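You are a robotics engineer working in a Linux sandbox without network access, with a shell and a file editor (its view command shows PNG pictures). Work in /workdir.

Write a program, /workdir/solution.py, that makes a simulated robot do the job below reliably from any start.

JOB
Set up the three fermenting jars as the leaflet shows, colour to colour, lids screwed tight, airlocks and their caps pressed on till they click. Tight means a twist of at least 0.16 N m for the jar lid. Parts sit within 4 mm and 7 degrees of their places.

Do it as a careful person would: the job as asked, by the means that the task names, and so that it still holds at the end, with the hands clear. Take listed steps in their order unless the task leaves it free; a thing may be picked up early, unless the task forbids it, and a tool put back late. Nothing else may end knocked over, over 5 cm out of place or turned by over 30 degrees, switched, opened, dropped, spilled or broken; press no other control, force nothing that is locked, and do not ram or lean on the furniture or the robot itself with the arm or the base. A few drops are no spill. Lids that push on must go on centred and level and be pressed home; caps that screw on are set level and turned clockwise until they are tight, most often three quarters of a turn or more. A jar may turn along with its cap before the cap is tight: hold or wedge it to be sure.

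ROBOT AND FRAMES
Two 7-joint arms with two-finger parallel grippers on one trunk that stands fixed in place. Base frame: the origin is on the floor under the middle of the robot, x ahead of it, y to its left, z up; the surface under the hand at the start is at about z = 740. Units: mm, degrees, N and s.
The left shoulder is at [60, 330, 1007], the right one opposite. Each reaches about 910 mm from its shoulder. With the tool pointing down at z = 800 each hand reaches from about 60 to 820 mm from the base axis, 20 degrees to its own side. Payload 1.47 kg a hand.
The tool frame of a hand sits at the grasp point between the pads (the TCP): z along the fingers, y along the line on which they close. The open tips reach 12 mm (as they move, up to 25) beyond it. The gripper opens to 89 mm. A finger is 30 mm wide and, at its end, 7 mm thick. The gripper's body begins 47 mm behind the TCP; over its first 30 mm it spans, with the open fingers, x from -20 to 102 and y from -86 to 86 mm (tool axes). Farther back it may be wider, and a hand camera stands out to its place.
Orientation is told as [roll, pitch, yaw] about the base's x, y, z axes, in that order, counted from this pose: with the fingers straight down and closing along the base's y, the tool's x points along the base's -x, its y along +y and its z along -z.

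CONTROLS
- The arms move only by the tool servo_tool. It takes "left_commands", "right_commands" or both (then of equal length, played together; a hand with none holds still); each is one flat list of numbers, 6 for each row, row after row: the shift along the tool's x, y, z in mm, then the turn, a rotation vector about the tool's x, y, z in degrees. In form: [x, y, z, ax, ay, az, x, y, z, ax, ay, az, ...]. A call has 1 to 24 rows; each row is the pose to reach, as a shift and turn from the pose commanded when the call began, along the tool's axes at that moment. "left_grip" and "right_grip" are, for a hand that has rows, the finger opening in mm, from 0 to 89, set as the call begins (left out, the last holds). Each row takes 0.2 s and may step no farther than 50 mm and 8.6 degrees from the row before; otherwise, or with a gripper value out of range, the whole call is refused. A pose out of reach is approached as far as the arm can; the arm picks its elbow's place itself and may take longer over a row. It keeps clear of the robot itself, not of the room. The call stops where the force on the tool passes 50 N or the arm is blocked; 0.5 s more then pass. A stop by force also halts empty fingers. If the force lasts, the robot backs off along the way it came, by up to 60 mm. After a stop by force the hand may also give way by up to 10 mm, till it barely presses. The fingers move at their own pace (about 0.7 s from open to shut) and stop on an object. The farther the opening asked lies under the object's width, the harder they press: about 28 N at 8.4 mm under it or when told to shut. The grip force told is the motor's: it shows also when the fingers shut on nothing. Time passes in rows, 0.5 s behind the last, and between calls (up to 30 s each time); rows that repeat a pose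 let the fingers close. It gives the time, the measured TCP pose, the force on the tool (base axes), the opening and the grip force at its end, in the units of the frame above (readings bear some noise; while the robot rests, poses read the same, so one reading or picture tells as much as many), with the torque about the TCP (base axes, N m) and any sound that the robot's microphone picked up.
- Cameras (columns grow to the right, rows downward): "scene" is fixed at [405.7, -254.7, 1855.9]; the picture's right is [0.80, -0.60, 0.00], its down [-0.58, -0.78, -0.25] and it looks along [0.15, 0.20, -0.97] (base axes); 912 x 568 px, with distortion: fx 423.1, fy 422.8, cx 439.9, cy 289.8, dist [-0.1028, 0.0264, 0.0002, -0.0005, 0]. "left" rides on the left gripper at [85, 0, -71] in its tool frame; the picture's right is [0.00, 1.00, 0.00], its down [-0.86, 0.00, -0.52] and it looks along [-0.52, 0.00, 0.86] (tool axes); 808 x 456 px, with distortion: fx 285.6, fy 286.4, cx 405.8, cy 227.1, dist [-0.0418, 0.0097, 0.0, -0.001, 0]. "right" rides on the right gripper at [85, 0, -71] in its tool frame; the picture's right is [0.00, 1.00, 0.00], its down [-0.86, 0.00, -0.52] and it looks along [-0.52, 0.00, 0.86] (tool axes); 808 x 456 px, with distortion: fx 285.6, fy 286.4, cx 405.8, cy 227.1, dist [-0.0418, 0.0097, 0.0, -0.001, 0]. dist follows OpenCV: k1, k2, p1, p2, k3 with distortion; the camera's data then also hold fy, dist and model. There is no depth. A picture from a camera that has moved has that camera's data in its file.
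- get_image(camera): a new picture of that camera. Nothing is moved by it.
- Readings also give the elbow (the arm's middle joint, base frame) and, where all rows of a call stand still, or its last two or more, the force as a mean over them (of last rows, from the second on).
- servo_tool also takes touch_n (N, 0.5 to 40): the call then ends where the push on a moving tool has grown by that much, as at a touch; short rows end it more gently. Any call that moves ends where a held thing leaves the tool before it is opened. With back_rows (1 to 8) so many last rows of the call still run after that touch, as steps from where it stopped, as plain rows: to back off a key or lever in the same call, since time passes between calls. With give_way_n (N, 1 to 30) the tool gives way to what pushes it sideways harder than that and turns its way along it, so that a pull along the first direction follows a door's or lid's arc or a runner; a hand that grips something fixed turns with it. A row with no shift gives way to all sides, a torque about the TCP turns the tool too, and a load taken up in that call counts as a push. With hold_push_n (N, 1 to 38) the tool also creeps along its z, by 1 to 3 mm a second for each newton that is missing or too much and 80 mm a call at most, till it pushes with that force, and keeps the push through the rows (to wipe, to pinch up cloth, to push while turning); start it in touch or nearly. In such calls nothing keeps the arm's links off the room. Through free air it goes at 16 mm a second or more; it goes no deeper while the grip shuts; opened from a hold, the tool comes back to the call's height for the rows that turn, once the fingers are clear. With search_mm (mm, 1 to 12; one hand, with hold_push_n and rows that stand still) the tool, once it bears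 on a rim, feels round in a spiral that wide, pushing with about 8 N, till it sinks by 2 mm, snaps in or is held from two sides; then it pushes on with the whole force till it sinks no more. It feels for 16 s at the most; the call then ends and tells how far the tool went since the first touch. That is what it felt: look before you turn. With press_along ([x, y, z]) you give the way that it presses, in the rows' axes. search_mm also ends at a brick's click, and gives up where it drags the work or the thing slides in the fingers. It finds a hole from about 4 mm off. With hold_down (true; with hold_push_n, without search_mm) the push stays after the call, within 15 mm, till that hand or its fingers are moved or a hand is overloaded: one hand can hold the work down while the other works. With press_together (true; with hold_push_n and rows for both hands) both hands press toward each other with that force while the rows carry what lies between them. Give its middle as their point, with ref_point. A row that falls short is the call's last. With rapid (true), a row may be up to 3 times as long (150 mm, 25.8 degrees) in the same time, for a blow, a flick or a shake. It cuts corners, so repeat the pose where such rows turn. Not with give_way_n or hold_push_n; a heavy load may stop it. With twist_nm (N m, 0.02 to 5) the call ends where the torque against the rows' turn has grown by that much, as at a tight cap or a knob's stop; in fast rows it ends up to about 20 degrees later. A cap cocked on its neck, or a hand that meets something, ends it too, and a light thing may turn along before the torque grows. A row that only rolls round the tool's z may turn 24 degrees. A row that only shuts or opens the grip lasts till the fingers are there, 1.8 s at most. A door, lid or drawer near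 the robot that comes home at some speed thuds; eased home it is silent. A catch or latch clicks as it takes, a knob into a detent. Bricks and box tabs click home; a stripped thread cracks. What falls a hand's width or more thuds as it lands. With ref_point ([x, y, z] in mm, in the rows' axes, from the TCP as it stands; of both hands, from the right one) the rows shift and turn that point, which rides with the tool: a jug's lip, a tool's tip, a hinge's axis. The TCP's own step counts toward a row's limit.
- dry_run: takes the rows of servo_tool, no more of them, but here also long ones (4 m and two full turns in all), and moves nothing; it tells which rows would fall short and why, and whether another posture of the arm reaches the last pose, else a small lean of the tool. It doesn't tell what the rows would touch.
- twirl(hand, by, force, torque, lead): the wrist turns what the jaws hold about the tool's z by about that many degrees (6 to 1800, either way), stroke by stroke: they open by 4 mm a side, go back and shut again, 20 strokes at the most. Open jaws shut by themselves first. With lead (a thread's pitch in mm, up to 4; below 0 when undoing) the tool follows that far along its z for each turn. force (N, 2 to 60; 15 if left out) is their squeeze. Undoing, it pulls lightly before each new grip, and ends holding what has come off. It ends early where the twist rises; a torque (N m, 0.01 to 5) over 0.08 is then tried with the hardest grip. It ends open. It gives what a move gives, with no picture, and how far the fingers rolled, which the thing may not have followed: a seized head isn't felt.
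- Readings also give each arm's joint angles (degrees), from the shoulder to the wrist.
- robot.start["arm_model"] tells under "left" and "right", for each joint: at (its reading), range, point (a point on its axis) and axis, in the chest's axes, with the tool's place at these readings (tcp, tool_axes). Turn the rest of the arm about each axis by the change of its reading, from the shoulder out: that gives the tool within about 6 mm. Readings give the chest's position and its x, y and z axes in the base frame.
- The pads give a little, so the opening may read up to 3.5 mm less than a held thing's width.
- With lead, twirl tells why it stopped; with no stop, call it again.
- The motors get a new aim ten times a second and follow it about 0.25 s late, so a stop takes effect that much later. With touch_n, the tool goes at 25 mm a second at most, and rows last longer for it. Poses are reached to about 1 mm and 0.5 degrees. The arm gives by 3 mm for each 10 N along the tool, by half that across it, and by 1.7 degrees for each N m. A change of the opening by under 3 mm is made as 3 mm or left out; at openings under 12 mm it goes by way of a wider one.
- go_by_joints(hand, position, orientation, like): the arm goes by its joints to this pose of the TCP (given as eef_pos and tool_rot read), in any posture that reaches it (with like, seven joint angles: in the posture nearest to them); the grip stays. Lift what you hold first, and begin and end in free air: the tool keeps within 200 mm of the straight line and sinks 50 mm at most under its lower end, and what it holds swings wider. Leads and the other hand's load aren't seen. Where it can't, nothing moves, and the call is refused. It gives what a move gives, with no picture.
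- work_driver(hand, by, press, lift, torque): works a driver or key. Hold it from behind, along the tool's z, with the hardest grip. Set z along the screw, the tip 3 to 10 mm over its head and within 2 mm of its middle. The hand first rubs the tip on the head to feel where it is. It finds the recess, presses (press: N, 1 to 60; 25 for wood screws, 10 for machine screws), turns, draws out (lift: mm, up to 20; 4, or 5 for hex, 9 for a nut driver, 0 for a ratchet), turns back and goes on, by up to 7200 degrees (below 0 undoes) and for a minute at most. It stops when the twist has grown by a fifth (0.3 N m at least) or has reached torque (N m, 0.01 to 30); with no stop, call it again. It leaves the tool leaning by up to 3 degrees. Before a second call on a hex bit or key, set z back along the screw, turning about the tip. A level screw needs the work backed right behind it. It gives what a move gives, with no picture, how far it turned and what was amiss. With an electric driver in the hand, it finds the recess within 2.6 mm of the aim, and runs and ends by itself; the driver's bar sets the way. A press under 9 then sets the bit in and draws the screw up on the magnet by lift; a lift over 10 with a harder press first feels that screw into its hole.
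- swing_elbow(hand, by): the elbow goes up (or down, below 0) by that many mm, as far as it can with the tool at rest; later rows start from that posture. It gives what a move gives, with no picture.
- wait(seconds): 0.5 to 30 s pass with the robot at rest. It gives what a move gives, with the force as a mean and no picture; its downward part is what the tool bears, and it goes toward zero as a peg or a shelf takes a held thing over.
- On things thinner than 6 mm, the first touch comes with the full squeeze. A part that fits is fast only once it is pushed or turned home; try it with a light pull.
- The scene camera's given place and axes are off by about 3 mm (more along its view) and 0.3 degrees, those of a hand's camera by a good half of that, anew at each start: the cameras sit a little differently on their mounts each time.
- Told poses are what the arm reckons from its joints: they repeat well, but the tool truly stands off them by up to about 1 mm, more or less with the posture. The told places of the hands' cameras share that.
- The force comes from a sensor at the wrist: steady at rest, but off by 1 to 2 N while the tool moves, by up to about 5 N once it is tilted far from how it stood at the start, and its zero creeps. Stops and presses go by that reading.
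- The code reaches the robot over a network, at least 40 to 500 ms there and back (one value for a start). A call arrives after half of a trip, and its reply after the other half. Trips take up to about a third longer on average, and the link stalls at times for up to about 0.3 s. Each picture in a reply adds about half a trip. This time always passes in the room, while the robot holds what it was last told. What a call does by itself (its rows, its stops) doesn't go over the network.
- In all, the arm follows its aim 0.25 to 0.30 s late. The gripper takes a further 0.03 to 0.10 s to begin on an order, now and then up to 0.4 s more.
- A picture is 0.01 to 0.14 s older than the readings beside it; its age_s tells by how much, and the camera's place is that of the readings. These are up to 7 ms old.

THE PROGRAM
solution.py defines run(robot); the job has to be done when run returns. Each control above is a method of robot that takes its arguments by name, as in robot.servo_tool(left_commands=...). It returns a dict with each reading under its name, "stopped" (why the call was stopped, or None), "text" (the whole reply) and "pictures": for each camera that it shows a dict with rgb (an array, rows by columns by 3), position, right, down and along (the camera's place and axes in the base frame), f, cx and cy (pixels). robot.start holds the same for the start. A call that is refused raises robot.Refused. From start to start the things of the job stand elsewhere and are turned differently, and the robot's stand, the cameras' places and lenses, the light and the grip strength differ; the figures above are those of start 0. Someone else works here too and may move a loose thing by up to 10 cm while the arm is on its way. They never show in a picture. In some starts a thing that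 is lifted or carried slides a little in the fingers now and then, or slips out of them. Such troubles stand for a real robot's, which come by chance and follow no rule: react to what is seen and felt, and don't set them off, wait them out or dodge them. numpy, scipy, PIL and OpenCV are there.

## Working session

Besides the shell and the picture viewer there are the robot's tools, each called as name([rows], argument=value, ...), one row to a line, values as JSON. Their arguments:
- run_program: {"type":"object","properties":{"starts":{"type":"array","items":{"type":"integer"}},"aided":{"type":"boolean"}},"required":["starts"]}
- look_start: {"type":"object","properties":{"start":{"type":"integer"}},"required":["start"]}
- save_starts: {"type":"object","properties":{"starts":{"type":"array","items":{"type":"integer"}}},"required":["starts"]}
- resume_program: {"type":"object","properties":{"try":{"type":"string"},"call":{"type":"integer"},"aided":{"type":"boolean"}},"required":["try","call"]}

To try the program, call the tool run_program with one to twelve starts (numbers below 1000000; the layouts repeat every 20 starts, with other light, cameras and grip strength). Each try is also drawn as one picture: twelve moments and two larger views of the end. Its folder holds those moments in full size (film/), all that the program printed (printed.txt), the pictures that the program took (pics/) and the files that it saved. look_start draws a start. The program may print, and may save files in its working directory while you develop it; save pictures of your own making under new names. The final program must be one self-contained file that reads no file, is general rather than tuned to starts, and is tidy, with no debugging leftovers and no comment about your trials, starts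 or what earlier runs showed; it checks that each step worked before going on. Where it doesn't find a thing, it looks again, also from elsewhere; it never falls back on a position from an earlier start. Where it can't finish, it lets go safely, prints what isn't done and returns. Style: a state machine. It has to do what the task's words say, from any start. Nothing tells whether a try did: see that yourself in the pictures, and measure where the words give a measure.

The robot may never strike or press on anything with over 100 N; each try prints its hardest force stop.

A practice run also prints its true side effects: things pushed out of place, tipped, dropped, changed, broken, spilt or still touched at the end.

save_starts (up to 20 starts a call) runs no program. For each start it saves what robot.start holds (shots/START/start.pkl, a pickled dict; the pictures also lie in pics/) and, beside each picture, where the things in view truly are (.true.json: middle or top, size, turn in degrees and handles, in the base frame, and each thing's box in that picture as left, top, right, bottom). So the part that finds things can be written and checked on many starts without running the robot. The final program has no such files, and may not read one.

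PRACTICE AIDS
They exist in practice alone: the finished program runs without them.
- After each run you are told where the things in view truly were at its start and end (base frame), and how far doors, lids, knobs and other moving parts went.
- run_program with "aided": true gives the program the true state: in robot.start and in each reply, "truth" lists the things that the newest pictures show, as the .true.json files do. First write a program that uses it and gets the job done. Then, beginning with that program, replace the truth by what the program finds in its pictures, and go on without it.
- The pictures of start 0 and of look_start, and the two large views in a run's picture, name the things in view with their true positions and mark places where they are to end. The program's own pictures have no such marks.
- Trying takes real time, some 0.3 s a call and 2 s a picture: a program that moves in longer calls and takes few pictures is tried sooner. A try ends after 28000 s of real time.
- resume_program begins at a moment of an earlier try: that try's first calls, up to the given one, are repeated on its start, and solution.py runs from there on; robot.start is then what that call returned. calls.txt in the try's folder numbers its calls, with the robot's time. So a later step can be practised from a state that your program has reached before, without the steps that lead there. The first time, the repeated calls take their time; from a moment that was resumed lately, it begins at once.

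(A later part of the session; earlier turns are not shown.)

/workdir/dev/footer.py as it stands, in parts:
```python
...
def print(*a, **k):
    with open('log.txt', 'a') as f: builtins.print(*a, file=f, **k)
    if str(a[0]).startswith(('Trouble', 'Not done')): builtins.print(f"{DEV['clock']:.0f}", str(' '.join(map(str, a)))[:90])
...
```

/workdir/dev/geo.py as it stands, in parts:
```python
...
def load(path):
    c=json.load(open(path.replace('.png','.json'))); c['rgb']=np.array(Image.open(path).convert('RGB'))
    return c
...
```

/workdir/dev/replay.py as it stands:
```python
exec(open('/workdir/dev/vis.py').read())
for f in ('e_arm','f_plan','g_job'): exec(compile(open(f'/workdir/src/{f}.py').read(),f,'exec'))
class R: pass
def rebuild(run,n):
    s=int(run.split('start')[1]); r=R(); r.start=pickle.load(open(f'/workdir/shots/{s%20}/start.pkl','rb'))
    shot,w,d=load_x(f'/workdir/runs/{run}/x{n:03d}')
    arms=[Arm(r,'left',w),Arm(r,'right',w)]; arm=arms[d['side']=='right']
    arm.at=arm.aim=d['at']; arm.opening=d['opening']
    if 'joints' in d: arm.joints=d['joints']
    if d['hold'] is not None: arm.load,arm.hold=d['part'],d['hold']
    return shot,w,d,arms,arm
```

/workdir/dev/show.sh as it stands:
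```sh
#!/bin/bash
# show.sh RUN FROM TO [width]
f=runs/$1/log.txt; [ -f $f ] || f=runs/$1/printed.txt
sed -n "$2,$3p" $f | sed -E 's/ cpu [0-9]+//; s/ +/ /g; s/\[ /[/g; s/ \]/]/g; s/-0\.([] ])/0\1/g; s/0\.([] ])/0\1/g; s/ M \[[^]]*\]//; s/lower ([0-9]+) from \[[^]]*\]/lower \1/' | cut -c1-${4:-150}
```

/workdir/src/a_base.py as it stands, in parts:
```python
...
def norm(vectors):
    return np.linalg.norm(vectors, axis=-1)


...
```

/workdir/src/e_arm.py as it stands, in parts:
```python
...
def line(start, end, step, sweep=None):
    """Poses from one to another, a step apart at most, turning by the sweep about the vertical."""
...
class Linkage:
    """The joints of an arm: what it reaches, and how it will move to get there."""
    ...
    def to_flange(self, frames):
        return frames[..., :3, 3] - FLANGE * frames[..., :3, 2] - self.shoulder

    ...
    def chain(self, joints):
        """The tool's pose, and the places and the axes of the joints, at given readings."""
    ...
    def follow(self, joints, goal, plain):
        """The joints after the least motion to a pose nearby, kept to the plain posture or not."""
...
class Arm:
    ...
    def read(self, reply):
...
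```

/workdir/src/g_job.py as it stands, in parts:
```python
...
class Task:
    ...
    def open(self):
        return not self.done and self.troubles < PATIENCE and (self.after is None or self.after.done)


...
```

```bash
cd /workdir && dev/show.sh 018_start18 362 384 190; echo; dev/show.sh 018_start22 134 146 190; dev/show.sh 018_start22 192 208 190
```

```text
 1229 seat r [577.9 144.9 922.7] yaw -137 lean 16 o 39.2 j [32, 38, 15, 77, -12, 51, 6]
 x103 measure stand True 0.44 moved [-0.3 2.4 0] [0 0 0.1]
 x103 measure green cap True 0.59 moved [-0.3 0.2 0.3] [0 0 0]
 lower 5 to [0.7 -0.5 5.1] touch True F [-0.6 0.2 0.6] o 15.8
 * ['heard: snap']
 lower 28 to [3. -0.5 27.8] touch True F [-1.5 0.2 3.3] o 15.5
 1254 press l [576.5 145.5 969.4] yaw 163 lean 0 o 15.8 j [26, 15, -7, 97, 2, 68, 1]
 x104 sits green cap True 0.57
 1256 verify l [576.2 145.6 973.1] yaw 163 lean 0 o 15.8 j [26, 15, -7, 97, 2, 68, 1]
== 1256 purple cap at [466.2 -265.7 745.8] -> purple airlock: right w 39.4 cost 3.3 leans [55, 35] psi [64, 114] VIA [394.2 60 759.6]
 x105 measure purple cap True 0.56 moved [-0.3 -1. 0] [0 0 0]
 x105 measure rack True 0.39 moved [-2.6 -0.1 0] [0 0 0.5]
 1265 approach r [458.6 -272.3 831.8] yaw -134 lean 55 o 53.3 j [32, -3, -39, 157, 106, 41, -150]
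 lower 5 to [-0.1 0.2 -0.4] touch False F [-0.8 0.6 1.5] o 53.3
 1273 grasp r [458.8 -273.5 768.9] yaw -135 lean 55 o 39.2 j [30, 15, -37, 154, 117, 55, -160]
Trouble: the right arm did not get there (None)
 1281 recover r [383.1 34.5 832.8] yaw -11 lean 36 o 39.2 j [-41, -54, 105, 138, 62, 20, -149]
 elbow [-41. -54. 105. 138. 62. 20 -149.] -> [-62. -19. 114. 140 -49. 14. -66.]
 x106 in hand purple cap [0.8 0.1 1. 0 -0.1 0] score 0.47
 lower 4 to [0.9 0.3 5.5] touch True part-goal [-180.6 -7.7 -133.2] F [-0.4 -0.3 1.4] o 39.2

 lower 5 to [-0.1 0 -0.5] touch False F [0.6 1.4 0.4] o 47.7
 553 grasp r [382.6 -276.2 772.5] yaw 82 lean 30 o 33.9 j [28, 9, -4, 145, -34, 49, 149]
 558 carry r [595.9 -80.3 908.7] yaw 119 lean 60 o 33.9 j [7, 44, -2, 76, 54, 93, 52]
 x48 in hand green airlock [0.6 -0.1 -0.3 0 -0.8 -0.1] score 0.40
 x48 measure stand False 0.19 moved [0 0 0] [0 0 0]
 x48 measure green lid True 0.49 moved [-0.2 -0.2 0.2] [0 0 0]
 x51 measure green lid True 0.50 moved [-0.1 0.8 0.2] [0 0 0]
Trouble: the stand is not where it was
 575 recover r [580.5 -142.3 992.7] yaw -40 lean 0 o 33.9 j [15, 15, 5, 93, -1, 71, -119]
 584 carry r [594.8 -79. 909.2] yaw 119 lean 59 o 33.9 j [10, 44, -7, 76, 56, 94, 52]
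 x52 in hand green airlock [0.2 0 -0.2 0 0.1 0] score 0.43
 x52 measure stand True 0.21 moved [1.4 -1.2 0] [0 0 0.1]
 x52 measure green lid True 0.51 moved [-0.8 -0.2 0.4] [0 0 0]
 707 carry l [568.3 -217.1 909.7] yaw -2 lean 60 o 33.6 j [70, 44, -19, 82, -67, 38, -72]
 x62 in hand orange airlock [0.3 -0.1 0.6 0 -0.5 0] score 0.35
 x62 measure stand False 0.10 moved [0 0 0] [0 0 0]
 x62 measure orange lid True 0.32 moved [-1. -0.1 0.1] [0 0 0]
 x65 measure orange lid True 0.65 moved [0.2 -0.2 0.1] [0 0 0]
Trouble: the stand is not where it was
 724 recover l [580.7 -142.5 992.2] yaw -102 lean 5 o 33.6 j [49, 54, -21, 35, 17, 88, 115]
 735 carry l [567.6 -217.1 909.] yaw -2 lean 59 o 33.6 j [68, 44, -17, 83, -68, 38, -72]
 x66 in hand orange airlock [-0.5 0 0.3 0 -3.7 0] score 0.38
 x66 measure stand False 0.11 moved [0 0 0] [0 0 0]
 x66 measure orange lid True 0.31 moved [-0.6 -0.2 0.2] [0 0 0]
 x69 measure orange lid True 0.66 moved [0.6 0.1 0.1] [0 0 0]
Trouble: the stand is not where it was
 751 recover l [580.9 -141.4 992.4] yaw -102 lean 5 o 33.6 j [49, 55, -21, 32, 18, 89, 115]
 762 carry l [569.5 -217.3 910.1] yaw -1 lean 56 o 33.6 j [66, 44, -15, 81, -63, 39, -78]
 x70 in hand orange airlock [0.4 0 -0.4 0 1.1 0] score 0.39
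 x70 measure stand False 0.15 moved [0 0 0] [0 0 0]
```

```bash
cd /workdir && export OMP_NUM_THREADS=1 && cat > /tmp/t.py <<'E'
import re
exec(open('/workdir/dev/replay.py').read())
r=R(); r.start=pickle.load(open('/workdir/shots/0/start.pkl','rb'))
L={s[0]:Linkage(r.start,s) for s in ('left','right')}
print(L['l'].limits, L['l'].places.round(), sep='\n')
n=0
for f in sorted(glob.glob('/workdir/runs/01[4-9]_*')):
    try: T=open(f+'/log.txt').read()
    except: T=open(f+'/printed.txt').read()
    for m in re.finditer(r'(\d+) (approach|grasp|carry|seat|set_down|recover|press|screw) ([lr]) \[([^\]]*)\] yaw (\S+) lean (\S+) o \S+ j \[([^\]]*)\]',T):
        j=np.array(eval('['+m[7]+']'),float); n+=1
        if (j[5]<15 or abs(j[2])>55) and m[2]!='recover':
            k=L[m[3]]; tool=k.chain(j)[0]; q=np.array([0,-5,0,115,0,70,0.]); q[6]=j[6]; 
            for fr in line(k.chain(q)[0],tool,30)+[tool]*20: q=k.follow(q,fr,True)
            print(f[14:],m[1],m[2],m[3],tool[:3,3].round(),'lean',m[6],j.astype(int),'plain',q.round().astype(int)[[2,4,5]], 'span',norm(k.to_flange(tool)).round())
print(n)
E
python3 /tmp/t.py | cut -c1-170 | head -90
```

```text
[[-175. -116. -175.   -3. -175.  -95. -175.]
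 [ 175.  118.  175.  181.  175.  178.  175.]]
[[  60.  330. 1007.]
 [  60.  330. 1007.]
 [  20.  361. 1296.]
 [  68.  344. 1304.]
 [ 391.  220. 1240.]
 [ 391.  220. 1240.]
 [ 462.  192. 1143.]]
014_start1 325 grasp l [582. 345. 769.] lean 15 [ 10  23 -10 130  17  13 -16] plain [ 0  3 12] span 459.0
014_start1 669 seat r [579. -98. 909.] lean 42 [ 40   9 -17 128 -69  14 -92] plain [  0 -72  16] span 434.0
014_start1 678 seat r [584. -96. 895.] lean 44 [ 41  12 -18 126 -84  14 -76] plain [  0 -87  17] span 428.0
014_start10 707 approach l [390. -37. 837.] lean 45 [ 145  -43 -109  132   11   28  -96] plain [ 0 64 52] span 454.0
014_start10 714 grasp l [397. -31. 770.] lean 45 [ 163  -39 -128  129   36   26 -120] plain [ 0 70 48] span 459.0
014_start10 726 carry l [603.  98. 914.] lean 45 [ 152  -22 -134  117   46   32   81] plain [ 0 64 43] span 506.0
014_start10 739 seat l [601.  89. 876.] lean 44 [ 152  -28 -132  118   44   26   80] plain [ 0 68 41] span 501.0
014_start3 723 carry r [594.  18. 968.] lean 45 [ -3  16  38 117  44  12 -66] plain [ 0 61 19] span 500.0
014_start3 812 grasp r [ 494. -205.  769.] lean 15 [ 14  14   3 142  31  13 -58] plain [ 0 33 13] span 399.0
014_start4 476 approach r [ 437. -119.  835.] lean 30 [-68 -21 108 137 -16  38 104] plain [  0 -42  47] span 429.0
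014_start4 482 grasp r [ 440. -121.  773.] lean 30 [-81 -31 122 137  -7  29 102] plain [  0 -48  41] span 431.0
014_start5 1072 approach l [667. 315. 842.] lean 47 [  20   25  -21  116 -104   10  127] plain [   0 -105   17] span 447.0
014_start7 568 approach l [364. 175. 836.] lean 45 [-28 -17  79 153 -42  45 131] plain [  0 -57  57] span 339.0
014_start7 575 grasp l [364. 184. 770.] lean 45 [-60 -27 111 153 -39  32 136] plain [  0 -65  51] span 343.0
014_start8 386 seat l [538. -64. 849.] lean 30 [  7  28  32 117   5  13 -37] plain [ 0 43 19] span 515.0
014_start8 528 carry r [549.   3. 916.] lean 45 [-20  54  60  82   0  73  80] plain [ 0 42 84] span 636.0
014_start8 837 seat r [541.  13. 922.] lean 33 [ 12  11  23 127  -5  10  -2] plain [ 0 11 10] span 473.0
015_start11 800 seat r [ 495. -176.  926.] lean 30 [ 21 -13  -2 151  -7  12   8] plain [ 0 -6 12] span 363.0
015_start11 875 seat r [ 357. -185.  813.] lean 15 [  12  -16   17  168   -9   14 -144] plain [  0 -23  15] span 276.0
015_start12 310 carry l [559. -59. 871.] lean 30 [ 56  24 -18 116  -1  12  16] plain [  0 -24  14] span 518.0
015_start12 314 seat l [563. -61. 860.] lean 30 [ 56  26 -18 116   0   9  16] plain [  0 -28  11] span 517.0
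015_start14 538 grasp r [ 723. -174.  772.] lean 30 [ -3  44  17 102   4   8 -29] plain [ 0 42 13] span 566.0
015_start14 840 carry r [589. -86. 948.] lean 45 [ -2   7  30 127  70   9 -83] plain [ 0 74 12] span 435.0
015_start14 845 seat r [589. -84. 928.] lean 45 [ -2  10  31 126  78   7 -92] plain [ 0 83 11] span 430.0
015_start2 265 grasp l [888. 228. 793.] lean 45 [ 23  72 -27  57  -2  14  40] plain [  0 -50  21] span 674.0
015_start2 274 carry l [ 578. -135.  879.] lean 45 [ 14  36  33 107  30   0 -57] plain [ 0 74 13] span 537.0
015_start2 279 seat l [ 585. -133.  864.] lean 45 [ 13  39  34 106  30  -2 -58] plain [ 0 79 13] span 539.0
015_start2 1212 seat r [ 585. -147.  928.] lean 30 [ 26   4  -7 132  -9  14  14] plain [  0 -10  14] span 452.0
015_start6 1126 carry r [ 402. -115.  963.] lean 0 [-31 -24  57 130  22  65 -12] plain [ 0  0 61] span 451.0
015_start6 1132 seat r [ 402. -118.  959.] lean 0 [-31 -23  57 130  21  65 -12] plain [ 0  0 61] span 451.0
015_start6 1138 seat r [ 395. -116.  958.] lean 0 [-29 -24  56 131  21  65 -12] plain [ 0 -1 61] span 446.0
015_start6 1174 carry r [ 401. -117.  962.] lean 0 [-33 -25  58 130  24  66 -14] plain [ 0  1 61] span 450.0
015_start6 1180 seat r [ 397. -118.  958.] lean 1 [-33 -26  58 131  25  66 -16] plain [ 0  1 61] span 445.0
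015_start6 1186 seat r [ 406. -120.  960.] lean 0 [-34 -25  59 130  23  65 -14] plain [ 0 -1 61] span 451.0
015_start6 1193 seat r [ 402. -120.  962.] lean 0 [-32 -26  57 131  24  65 -14] plain [ 0  0 60] span 446.0
015_start6 1222 carry r [ 401. -119.  960.] lean 0 [-39 -30  62 130  29  68 -19] plain [ 0  1 61] span 448.0
015_start6 1482 seat r [ 468. -140.  920.] lean 30 [-12 -18  41 152   8  14  13] plain [  0 -27  16] span 358.0
017_start0 314 grasp l [408. 275. 775.] lean 15 [ 36  -1 -24 160  47  11 -79] plain [ 0 48 11] span 300.0
017_start0 350 approach l [455. 383. 832.] lean 55 [  35   -6  -58  157  105   38 -151] plain [  0 106  43] span 271.0
017_start0 372 set_down l [395. 258. 837.] lean 35 [ 146   11 -116  150  -34   47  -52] plain [  0 -44  53] span 357.0
017_start0 568 grasp l [404. 278. 770.] lean 15 [ 36   0 -24 160  48  11 -81] plain [ 0 48 11] span 299.0
017_start0 1696 approach r [ 526. -431.  835.] lean 45 [  96  -17 -110  140  107   11 -142] plain [  0 106  25] span 337.0
017_start0 1703 grasp r [ 523. -429.  771.] lean 45 [ 119  -24 -136  136  127   15 -166] plain [  0 122  28] span 338.0
017_start0 1729 set_down r [584. 190. 836.] lean 46 [ 174  -72 -117   87  -51   21  -23] plain [ 0 69 30] span 603.0
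017_start9 1129 set_down l [499. 138. 841.] lean 35 [ 24   5  -3 141 -87  12 -76] plain [  0 -87  12] span 355.0
017_start9 2326 set_down r [ 397. -224.  837.] lean 45 [ 56  -4 -61 150  55  53  43] plain [ 0 58 56] span 346.0
018_start13 590 approach r [ 362. -326.  834.] lean 45 [-34 -12  62 155 -41  54 138] plain [  0 -50  61] span 327.0
018_start13 596 grasp r [ 363. -325.  771.] lean 45 [-35  17  61 151 -67  66 162] plain [  0 -57  54] span 333.0
018_start14 562 grasp r [ 723. -174.  772.] lean 30 [ -3  44  17 102   5   8 -30] plain [ 0 43 13] span 566.0
018_start14 597 approach r [ 588. -253.  833.] lean 45 [  25   16  -19  127 -132    8  146] plain [   0 -127   12] span 370.0
018_start15 720 approach l [396.  94. 835.] lean 45 [-38 -23  86 152 -60  21 122] plain [  0 -79  41] span 332.0
018_start15 727 grasp l [394.  87. 769.] lean 45 [-58 -39 107 149 -64   6 136] plain [  0 -92  40] span 338.0
018_start15 739 carry l [582. -87. 909.] lean 45 [-108  -30  147  105  -44   23  -95] plain [  0 -65  33] span 550.0
018_start15 745 seat l [582. -87. 909.] lean 45 [-108  -30  147  105  -44   23  -96] plain [  0 -65  33] span 550.0
018_start15 754 seat l [585. -89. 894.] lean 45 [-106  -33  144  105  -43   20  -93] plain [  0 -68  32] span 549.0
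018_start15 852 set_down r [ 420. -175.  844.] lean 33 [-31 -21  63 167  -4  -5  39] plain [  0 -84  10] span 277.0
018_start17 368 grasp l [460. 402. 764.] lean 15 [ 14  10 -24 150 -29  11  65] plain [  0 -41  14] span 361.0
018_start17 657 approach r [ 396. -319.  837.] lean 45 [  56   -4  -79  149   50   58 -142] plain [ 0 53 61] span 352.0
018_start17 664 grasp r [ 398. -331.  769.] lean 45 [  39   25  -62  145   72   71 -162] plain [ 0 58 53] span 361.0
018_start17 745 approach l [ 402. -111.  834.] lean 45 [-59 -41 114 135 -19  -5  74] plain [  0 -93  27] span 428.0
018_start17 754 grasp l [ 393. -120.  767.] lean 45 [ -88  -35  142  120 -104   10  147] plain [   0 -107   27] span 430.0
018_start17 754 carry l [ 393. -120.  767.] lean 45 [ -88  -35  142  120 -104   10  147] plain [   0 -107   27] span 430.0
018_start17 762 carry l [ 400. -117.  783.] lean 45 [ -87  -33  140  121 -101   10  144] plain [   0 -105   27] span 429.0
018_start17 770 carry l [ 399. -119.  796.] lean 45 [-86 -31 139 122 -98  10 140] plain [   0 -103   26] span 428.0
018_start17 777 carry l [ 397. -121.  808.] lean 45 [-85 -29 138 123 -95  10 135] plain [   0 -101   26] span 427.0
018_start17 792 carry l [606.  13. 915.] lean 45 [-141  -45  143   76   67   90   57] plain [ 0 45 77] span 643.0
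018_start17 801 seat l [602.  10. 893.] lean 46 [-140  -47  142   77   69   90   55] plain [ 0 46 76] span 641.0
018_start18 366 approach l [902. 403. 843.] lean 45 [ -6  65   2  57  10  14 -14] plain [ 0 14 14] span 673.0
018_start18 373 grasp l [903. 400. 788.] lean 45 [ -6  72   3  54  10   9 -15] plain [ 0 18 10] span 672.0
018_start18 381 carry l [565.   1. 878.] lean 45 [-26  33  60 128  18  -3 -59] plain [ 0 85 20] span 459.0
018_start18 386 seat l [569.   7. 857.] lean 49 [-30  43  63 130  14 -12 -63] plain [  0 103  23] span 445.0
018_start18 692 approach l [455. -96. 840.] lean 45 [  36   21   14  120  114    9 -130] plain [  0 113  13] span 419.0
018_start19 270 grasp l [417. 149. 771.] lean 15 [ 27   7   2 151  42  12 -73] plain [ 0 43 12] span 349.0
018_start19 336 seat l [637.  68. 848.] lean 30 [ 40  27 -16 114 -20  13  42] plain [  0 -38  16] span 523.0
018_start19 529 approach l [618. 226. 839.] lean 45 [ 74  40 -67 134 -37 -14  81] plain [   0 -104   19] span 417.0
018_start19 537 grasp l [615. 228. 771.] lean 45 [ 63  46 -46 135   6 -23  45] plain [   0 -121   22] span 417.0
018_start19 537 carry l [615. 228. 771.] lean 45 [ 63  46 -46 135   6 -23  45] plain [   0 -121   22] span 417.0
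018_start19 542 carry l [616. 236. 786.] lean 45 [ 64  44 -48 136   6 -22  44] plain [   0 -119   21] span 413.0
018_start19 547 carry l [611. 239. 791.] lean 45 [ 65  42 -49 137   6 -20  43] plain [   0 -115   21] span 411.0
018_start19 552 carry l [614. 237. 808.] lean 45 [ 67  40 -51 137   7 -18  42] plain [   0 -112   20] span 412.0
018_start19 556 carry l [611. 236. 819.] lean 45 [ 69  38 -53 138   7 -17  41] plain [   0 -110   20] span 409.0
```

```bash
cd /workdir && grep -n -B7 -A3 "sits bell False" runs/01[4-8]*/log.txt runs/014*/printed.txt | cut -c6-190 | sed -E 's/ +/ /g'; grep -h "sits bell True" runs/01[45]*/log.txt runs/014*/printed.txt | sed -E 's/.*True//' | tr '\n' ';' | cut -c1-1800
```

```text
015_start2/log.txt-241- lower 5 from [-0.5 0.2 40.6] to [-0.3 -0.1 -0.5] touch False F [-0.4 -0.4 0.5] M [0.05, -0.07, 0.01] o 32.8
015_start2/log.txt-242- 1088 grasp r [ 702.7 -156.6 786.9] yaw -90 lean 0 o 18.8 j [30, 53, -23, 71, 21, 60, -85]
015_start2/log.txt-243- 1093 carry r [588.8 -64.1 959.8] yaw -153 lean 0 o 18.8 j [56, 29, -38, 86, 18, 72, -12]
015_start2/log.txt-244- x138 in hand bell [ 0. 0.1 -0.1 -0. -0.4 -0. ] score 0.46 true-est [ 0.2 -0.9 0.1]
015_start2/log.txt-245- x138 measure green airlock True 0.25 moved [ 0.7 -0.9 -0.1] [-0. 0. 0.] true-est [-0.3 -0.3 -0. ]
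015_start2/log.txt-246- lower 4 from [ 0.2 0. 26.4] to [-0.3 -0.2 -0.7] touch False part-goal [-0. -0.3 20.8] F [-0.6 -0.5 0.5] M [0.07, -0.1, 0.0] o 18.8
015_start2/log.txt-247- 1099 seat r [588.7 -65.9 927.1] yaw -153 lean 1 o 18.8 j [56, 29, -37, 90, 19, 66, -12]
015_start2/log.txt:248: x139 sits bell False 0.15 true-est [-0.4 -1.4 3.6]
015_start2/log.txt-249- elbow [ 69. 37. -59. 85. 32. 76. 101.] -> [ 52. 28. -33. 86. 15. 71. 111.]
015_start2/log.txt-250- x142 sits bell True 0.19 true-est [-0. -1.1 3.7]
015_start2/log.txt-251- 1121 verify r [589.5 -66.1 959.1] yaw -34 lean 0 o 28.0 j [23, 24, 4, 86, -2, 69, -119]

014_start7/printed.txt-188- lower 5 from [-0.1 -0.5 40.6] to [0.2 0.1 0.2] touch False F [-0.5 0.3 -1.5] M [-0.03, -0.06, -0.02] o 32.8
014_start7/printed.txt-189- 710 grasp r [ 565.1 -361.7 787.2] yaw 180 lean 0 o 18.7 j [14, 24, -18, 120, 12, 38, -12]
014_start7/printed.txt-190- 715 carry r [520.3 16.2 959.8] yaw -140 lean 0 o 18.7 j [39, 21, -3, 91, 1, 68, -3]
014_start7/printed.txt-191- x60 in hand bell [-0. 0.1 -0.1 -0. -0.4 -0. ] score 0.45 true-est [-0.3 -0.1 0.2]
014_start7/printed.txt-192- x60 measure green airlock True 0.27 moved [ 0.3 -0.3 -0.1] [-0. 0. 0.] true-est [ 0.4 -0.1 -0.1]
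014_start7/printed.txt-193- lower 4 from [ 0.3 -0.8 25.3] to [-0.3 0.2 -0.2] touch False part-goal [-0.4 0. 21.3] F [-0.2 0.5 -1.5] M [-0.08, -0.02, -0.02] o 18.7
014_start7/printed.txt-194- 721 seat r [519.1 15.2 927.6] yaw -141 lean 0 o 18.7 j [39, 22, -3, 95, 1, 63, -3]
014_start7/printed.txt:195: x61 sits bell False 0.14 true-est [-0.6 -0.2 3.6]
014_start7/printed.txt-196- x64 sits bell True 0.22 true-est [-0.2 -0.1 3.6]
014_start7/printed.txt-197- 741 verify r [519.3 15.3 959.4] yaw -23 lean 0 o 28.1 j [26, 21, 13, 91, -5, 68, -117]
014_start7/printed.txt-198-== 741 cpu 26 bell at [ 499.8 -450.6 755.1] -> purple airlock: right w 18.8 cost 0.0 leans [0, 0] psi [15, -6]
 0.19 true-est [-0.4 -0.6  3.7]; 0.25 true-est [-0.1  1.1  3.6]; 0.21 true-est [-0.4  0.1  3.6]; 0.18 true-est [-0.9  0.6  3.6]; 0.25 true-est [1.4 1.5 3.6]; 0.19 true-est [ 0.6 -0.6  3.7]; 0.17 true-est [-1.2 -1.6  3.6]; 0.24 true-est [-0.3 -0.5  3.7]; 0.20 true-est [-2.2  0.1  3.7]; 0.18 true-est [-0.7  1.1  3.6]; 0.19 true-est [-0.  -1.1  3.7]; 0.21 true-est [ 0.2 -1.   3.7]; 0.19 true-est [-0.5 -0.   3.6]; 0.24 true-est [0.7 0.8 3.6]; 0.25 true-est [ 0.1 -0.3  3.7]; 0.18 true-est [0.9 0.2 3.7]; 0.16 true-est [-0.3 -0.3  3.6]; 0.19 true-est [ 0.7 -2.1  3.7]; 0.20 true-est [-0.5  0.9  3.7]; 0.19 true-est [-0.5 -0.5  3.6]; 0.30 true-est [-0.8  1.   3.7]; 0.19 true-est [-1.1 -0.1  3.7]; 0.18 true-est [ 0.2 -0.3  3.6]; 0.16 true-est [-0.6  1.2  3.6]; 0.18 true-est [-1.1  0.9  3.7]; 0.23 true-est [-0.1 -1.   3.7]; 0.17 true-est [-0.2  0.4  3.6]; 0.24 true-est [-0.6 -1.   3.7]; 0.20 true-est [0.3 1.  3.7]; 0.22 true-est [-0.2 -0.1  3.6]; 0.17 true-est [-0.7  0.4  3.6]; 0.21 true-est [-0.4  0.2  3.7]; 0.18 true-est [-0.4  0.1  3.6]; 0.22 true-est [-0.2 -1.2  3.7]; 0.18 true-est [0.1 0.8 3.7]; 0.18 true-est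 [-1.4 -0.7  3.6]; 0.27 true-est [0.1 0.3 3.7]; 0.18 true-est [-1.4  0.   3.7];
```

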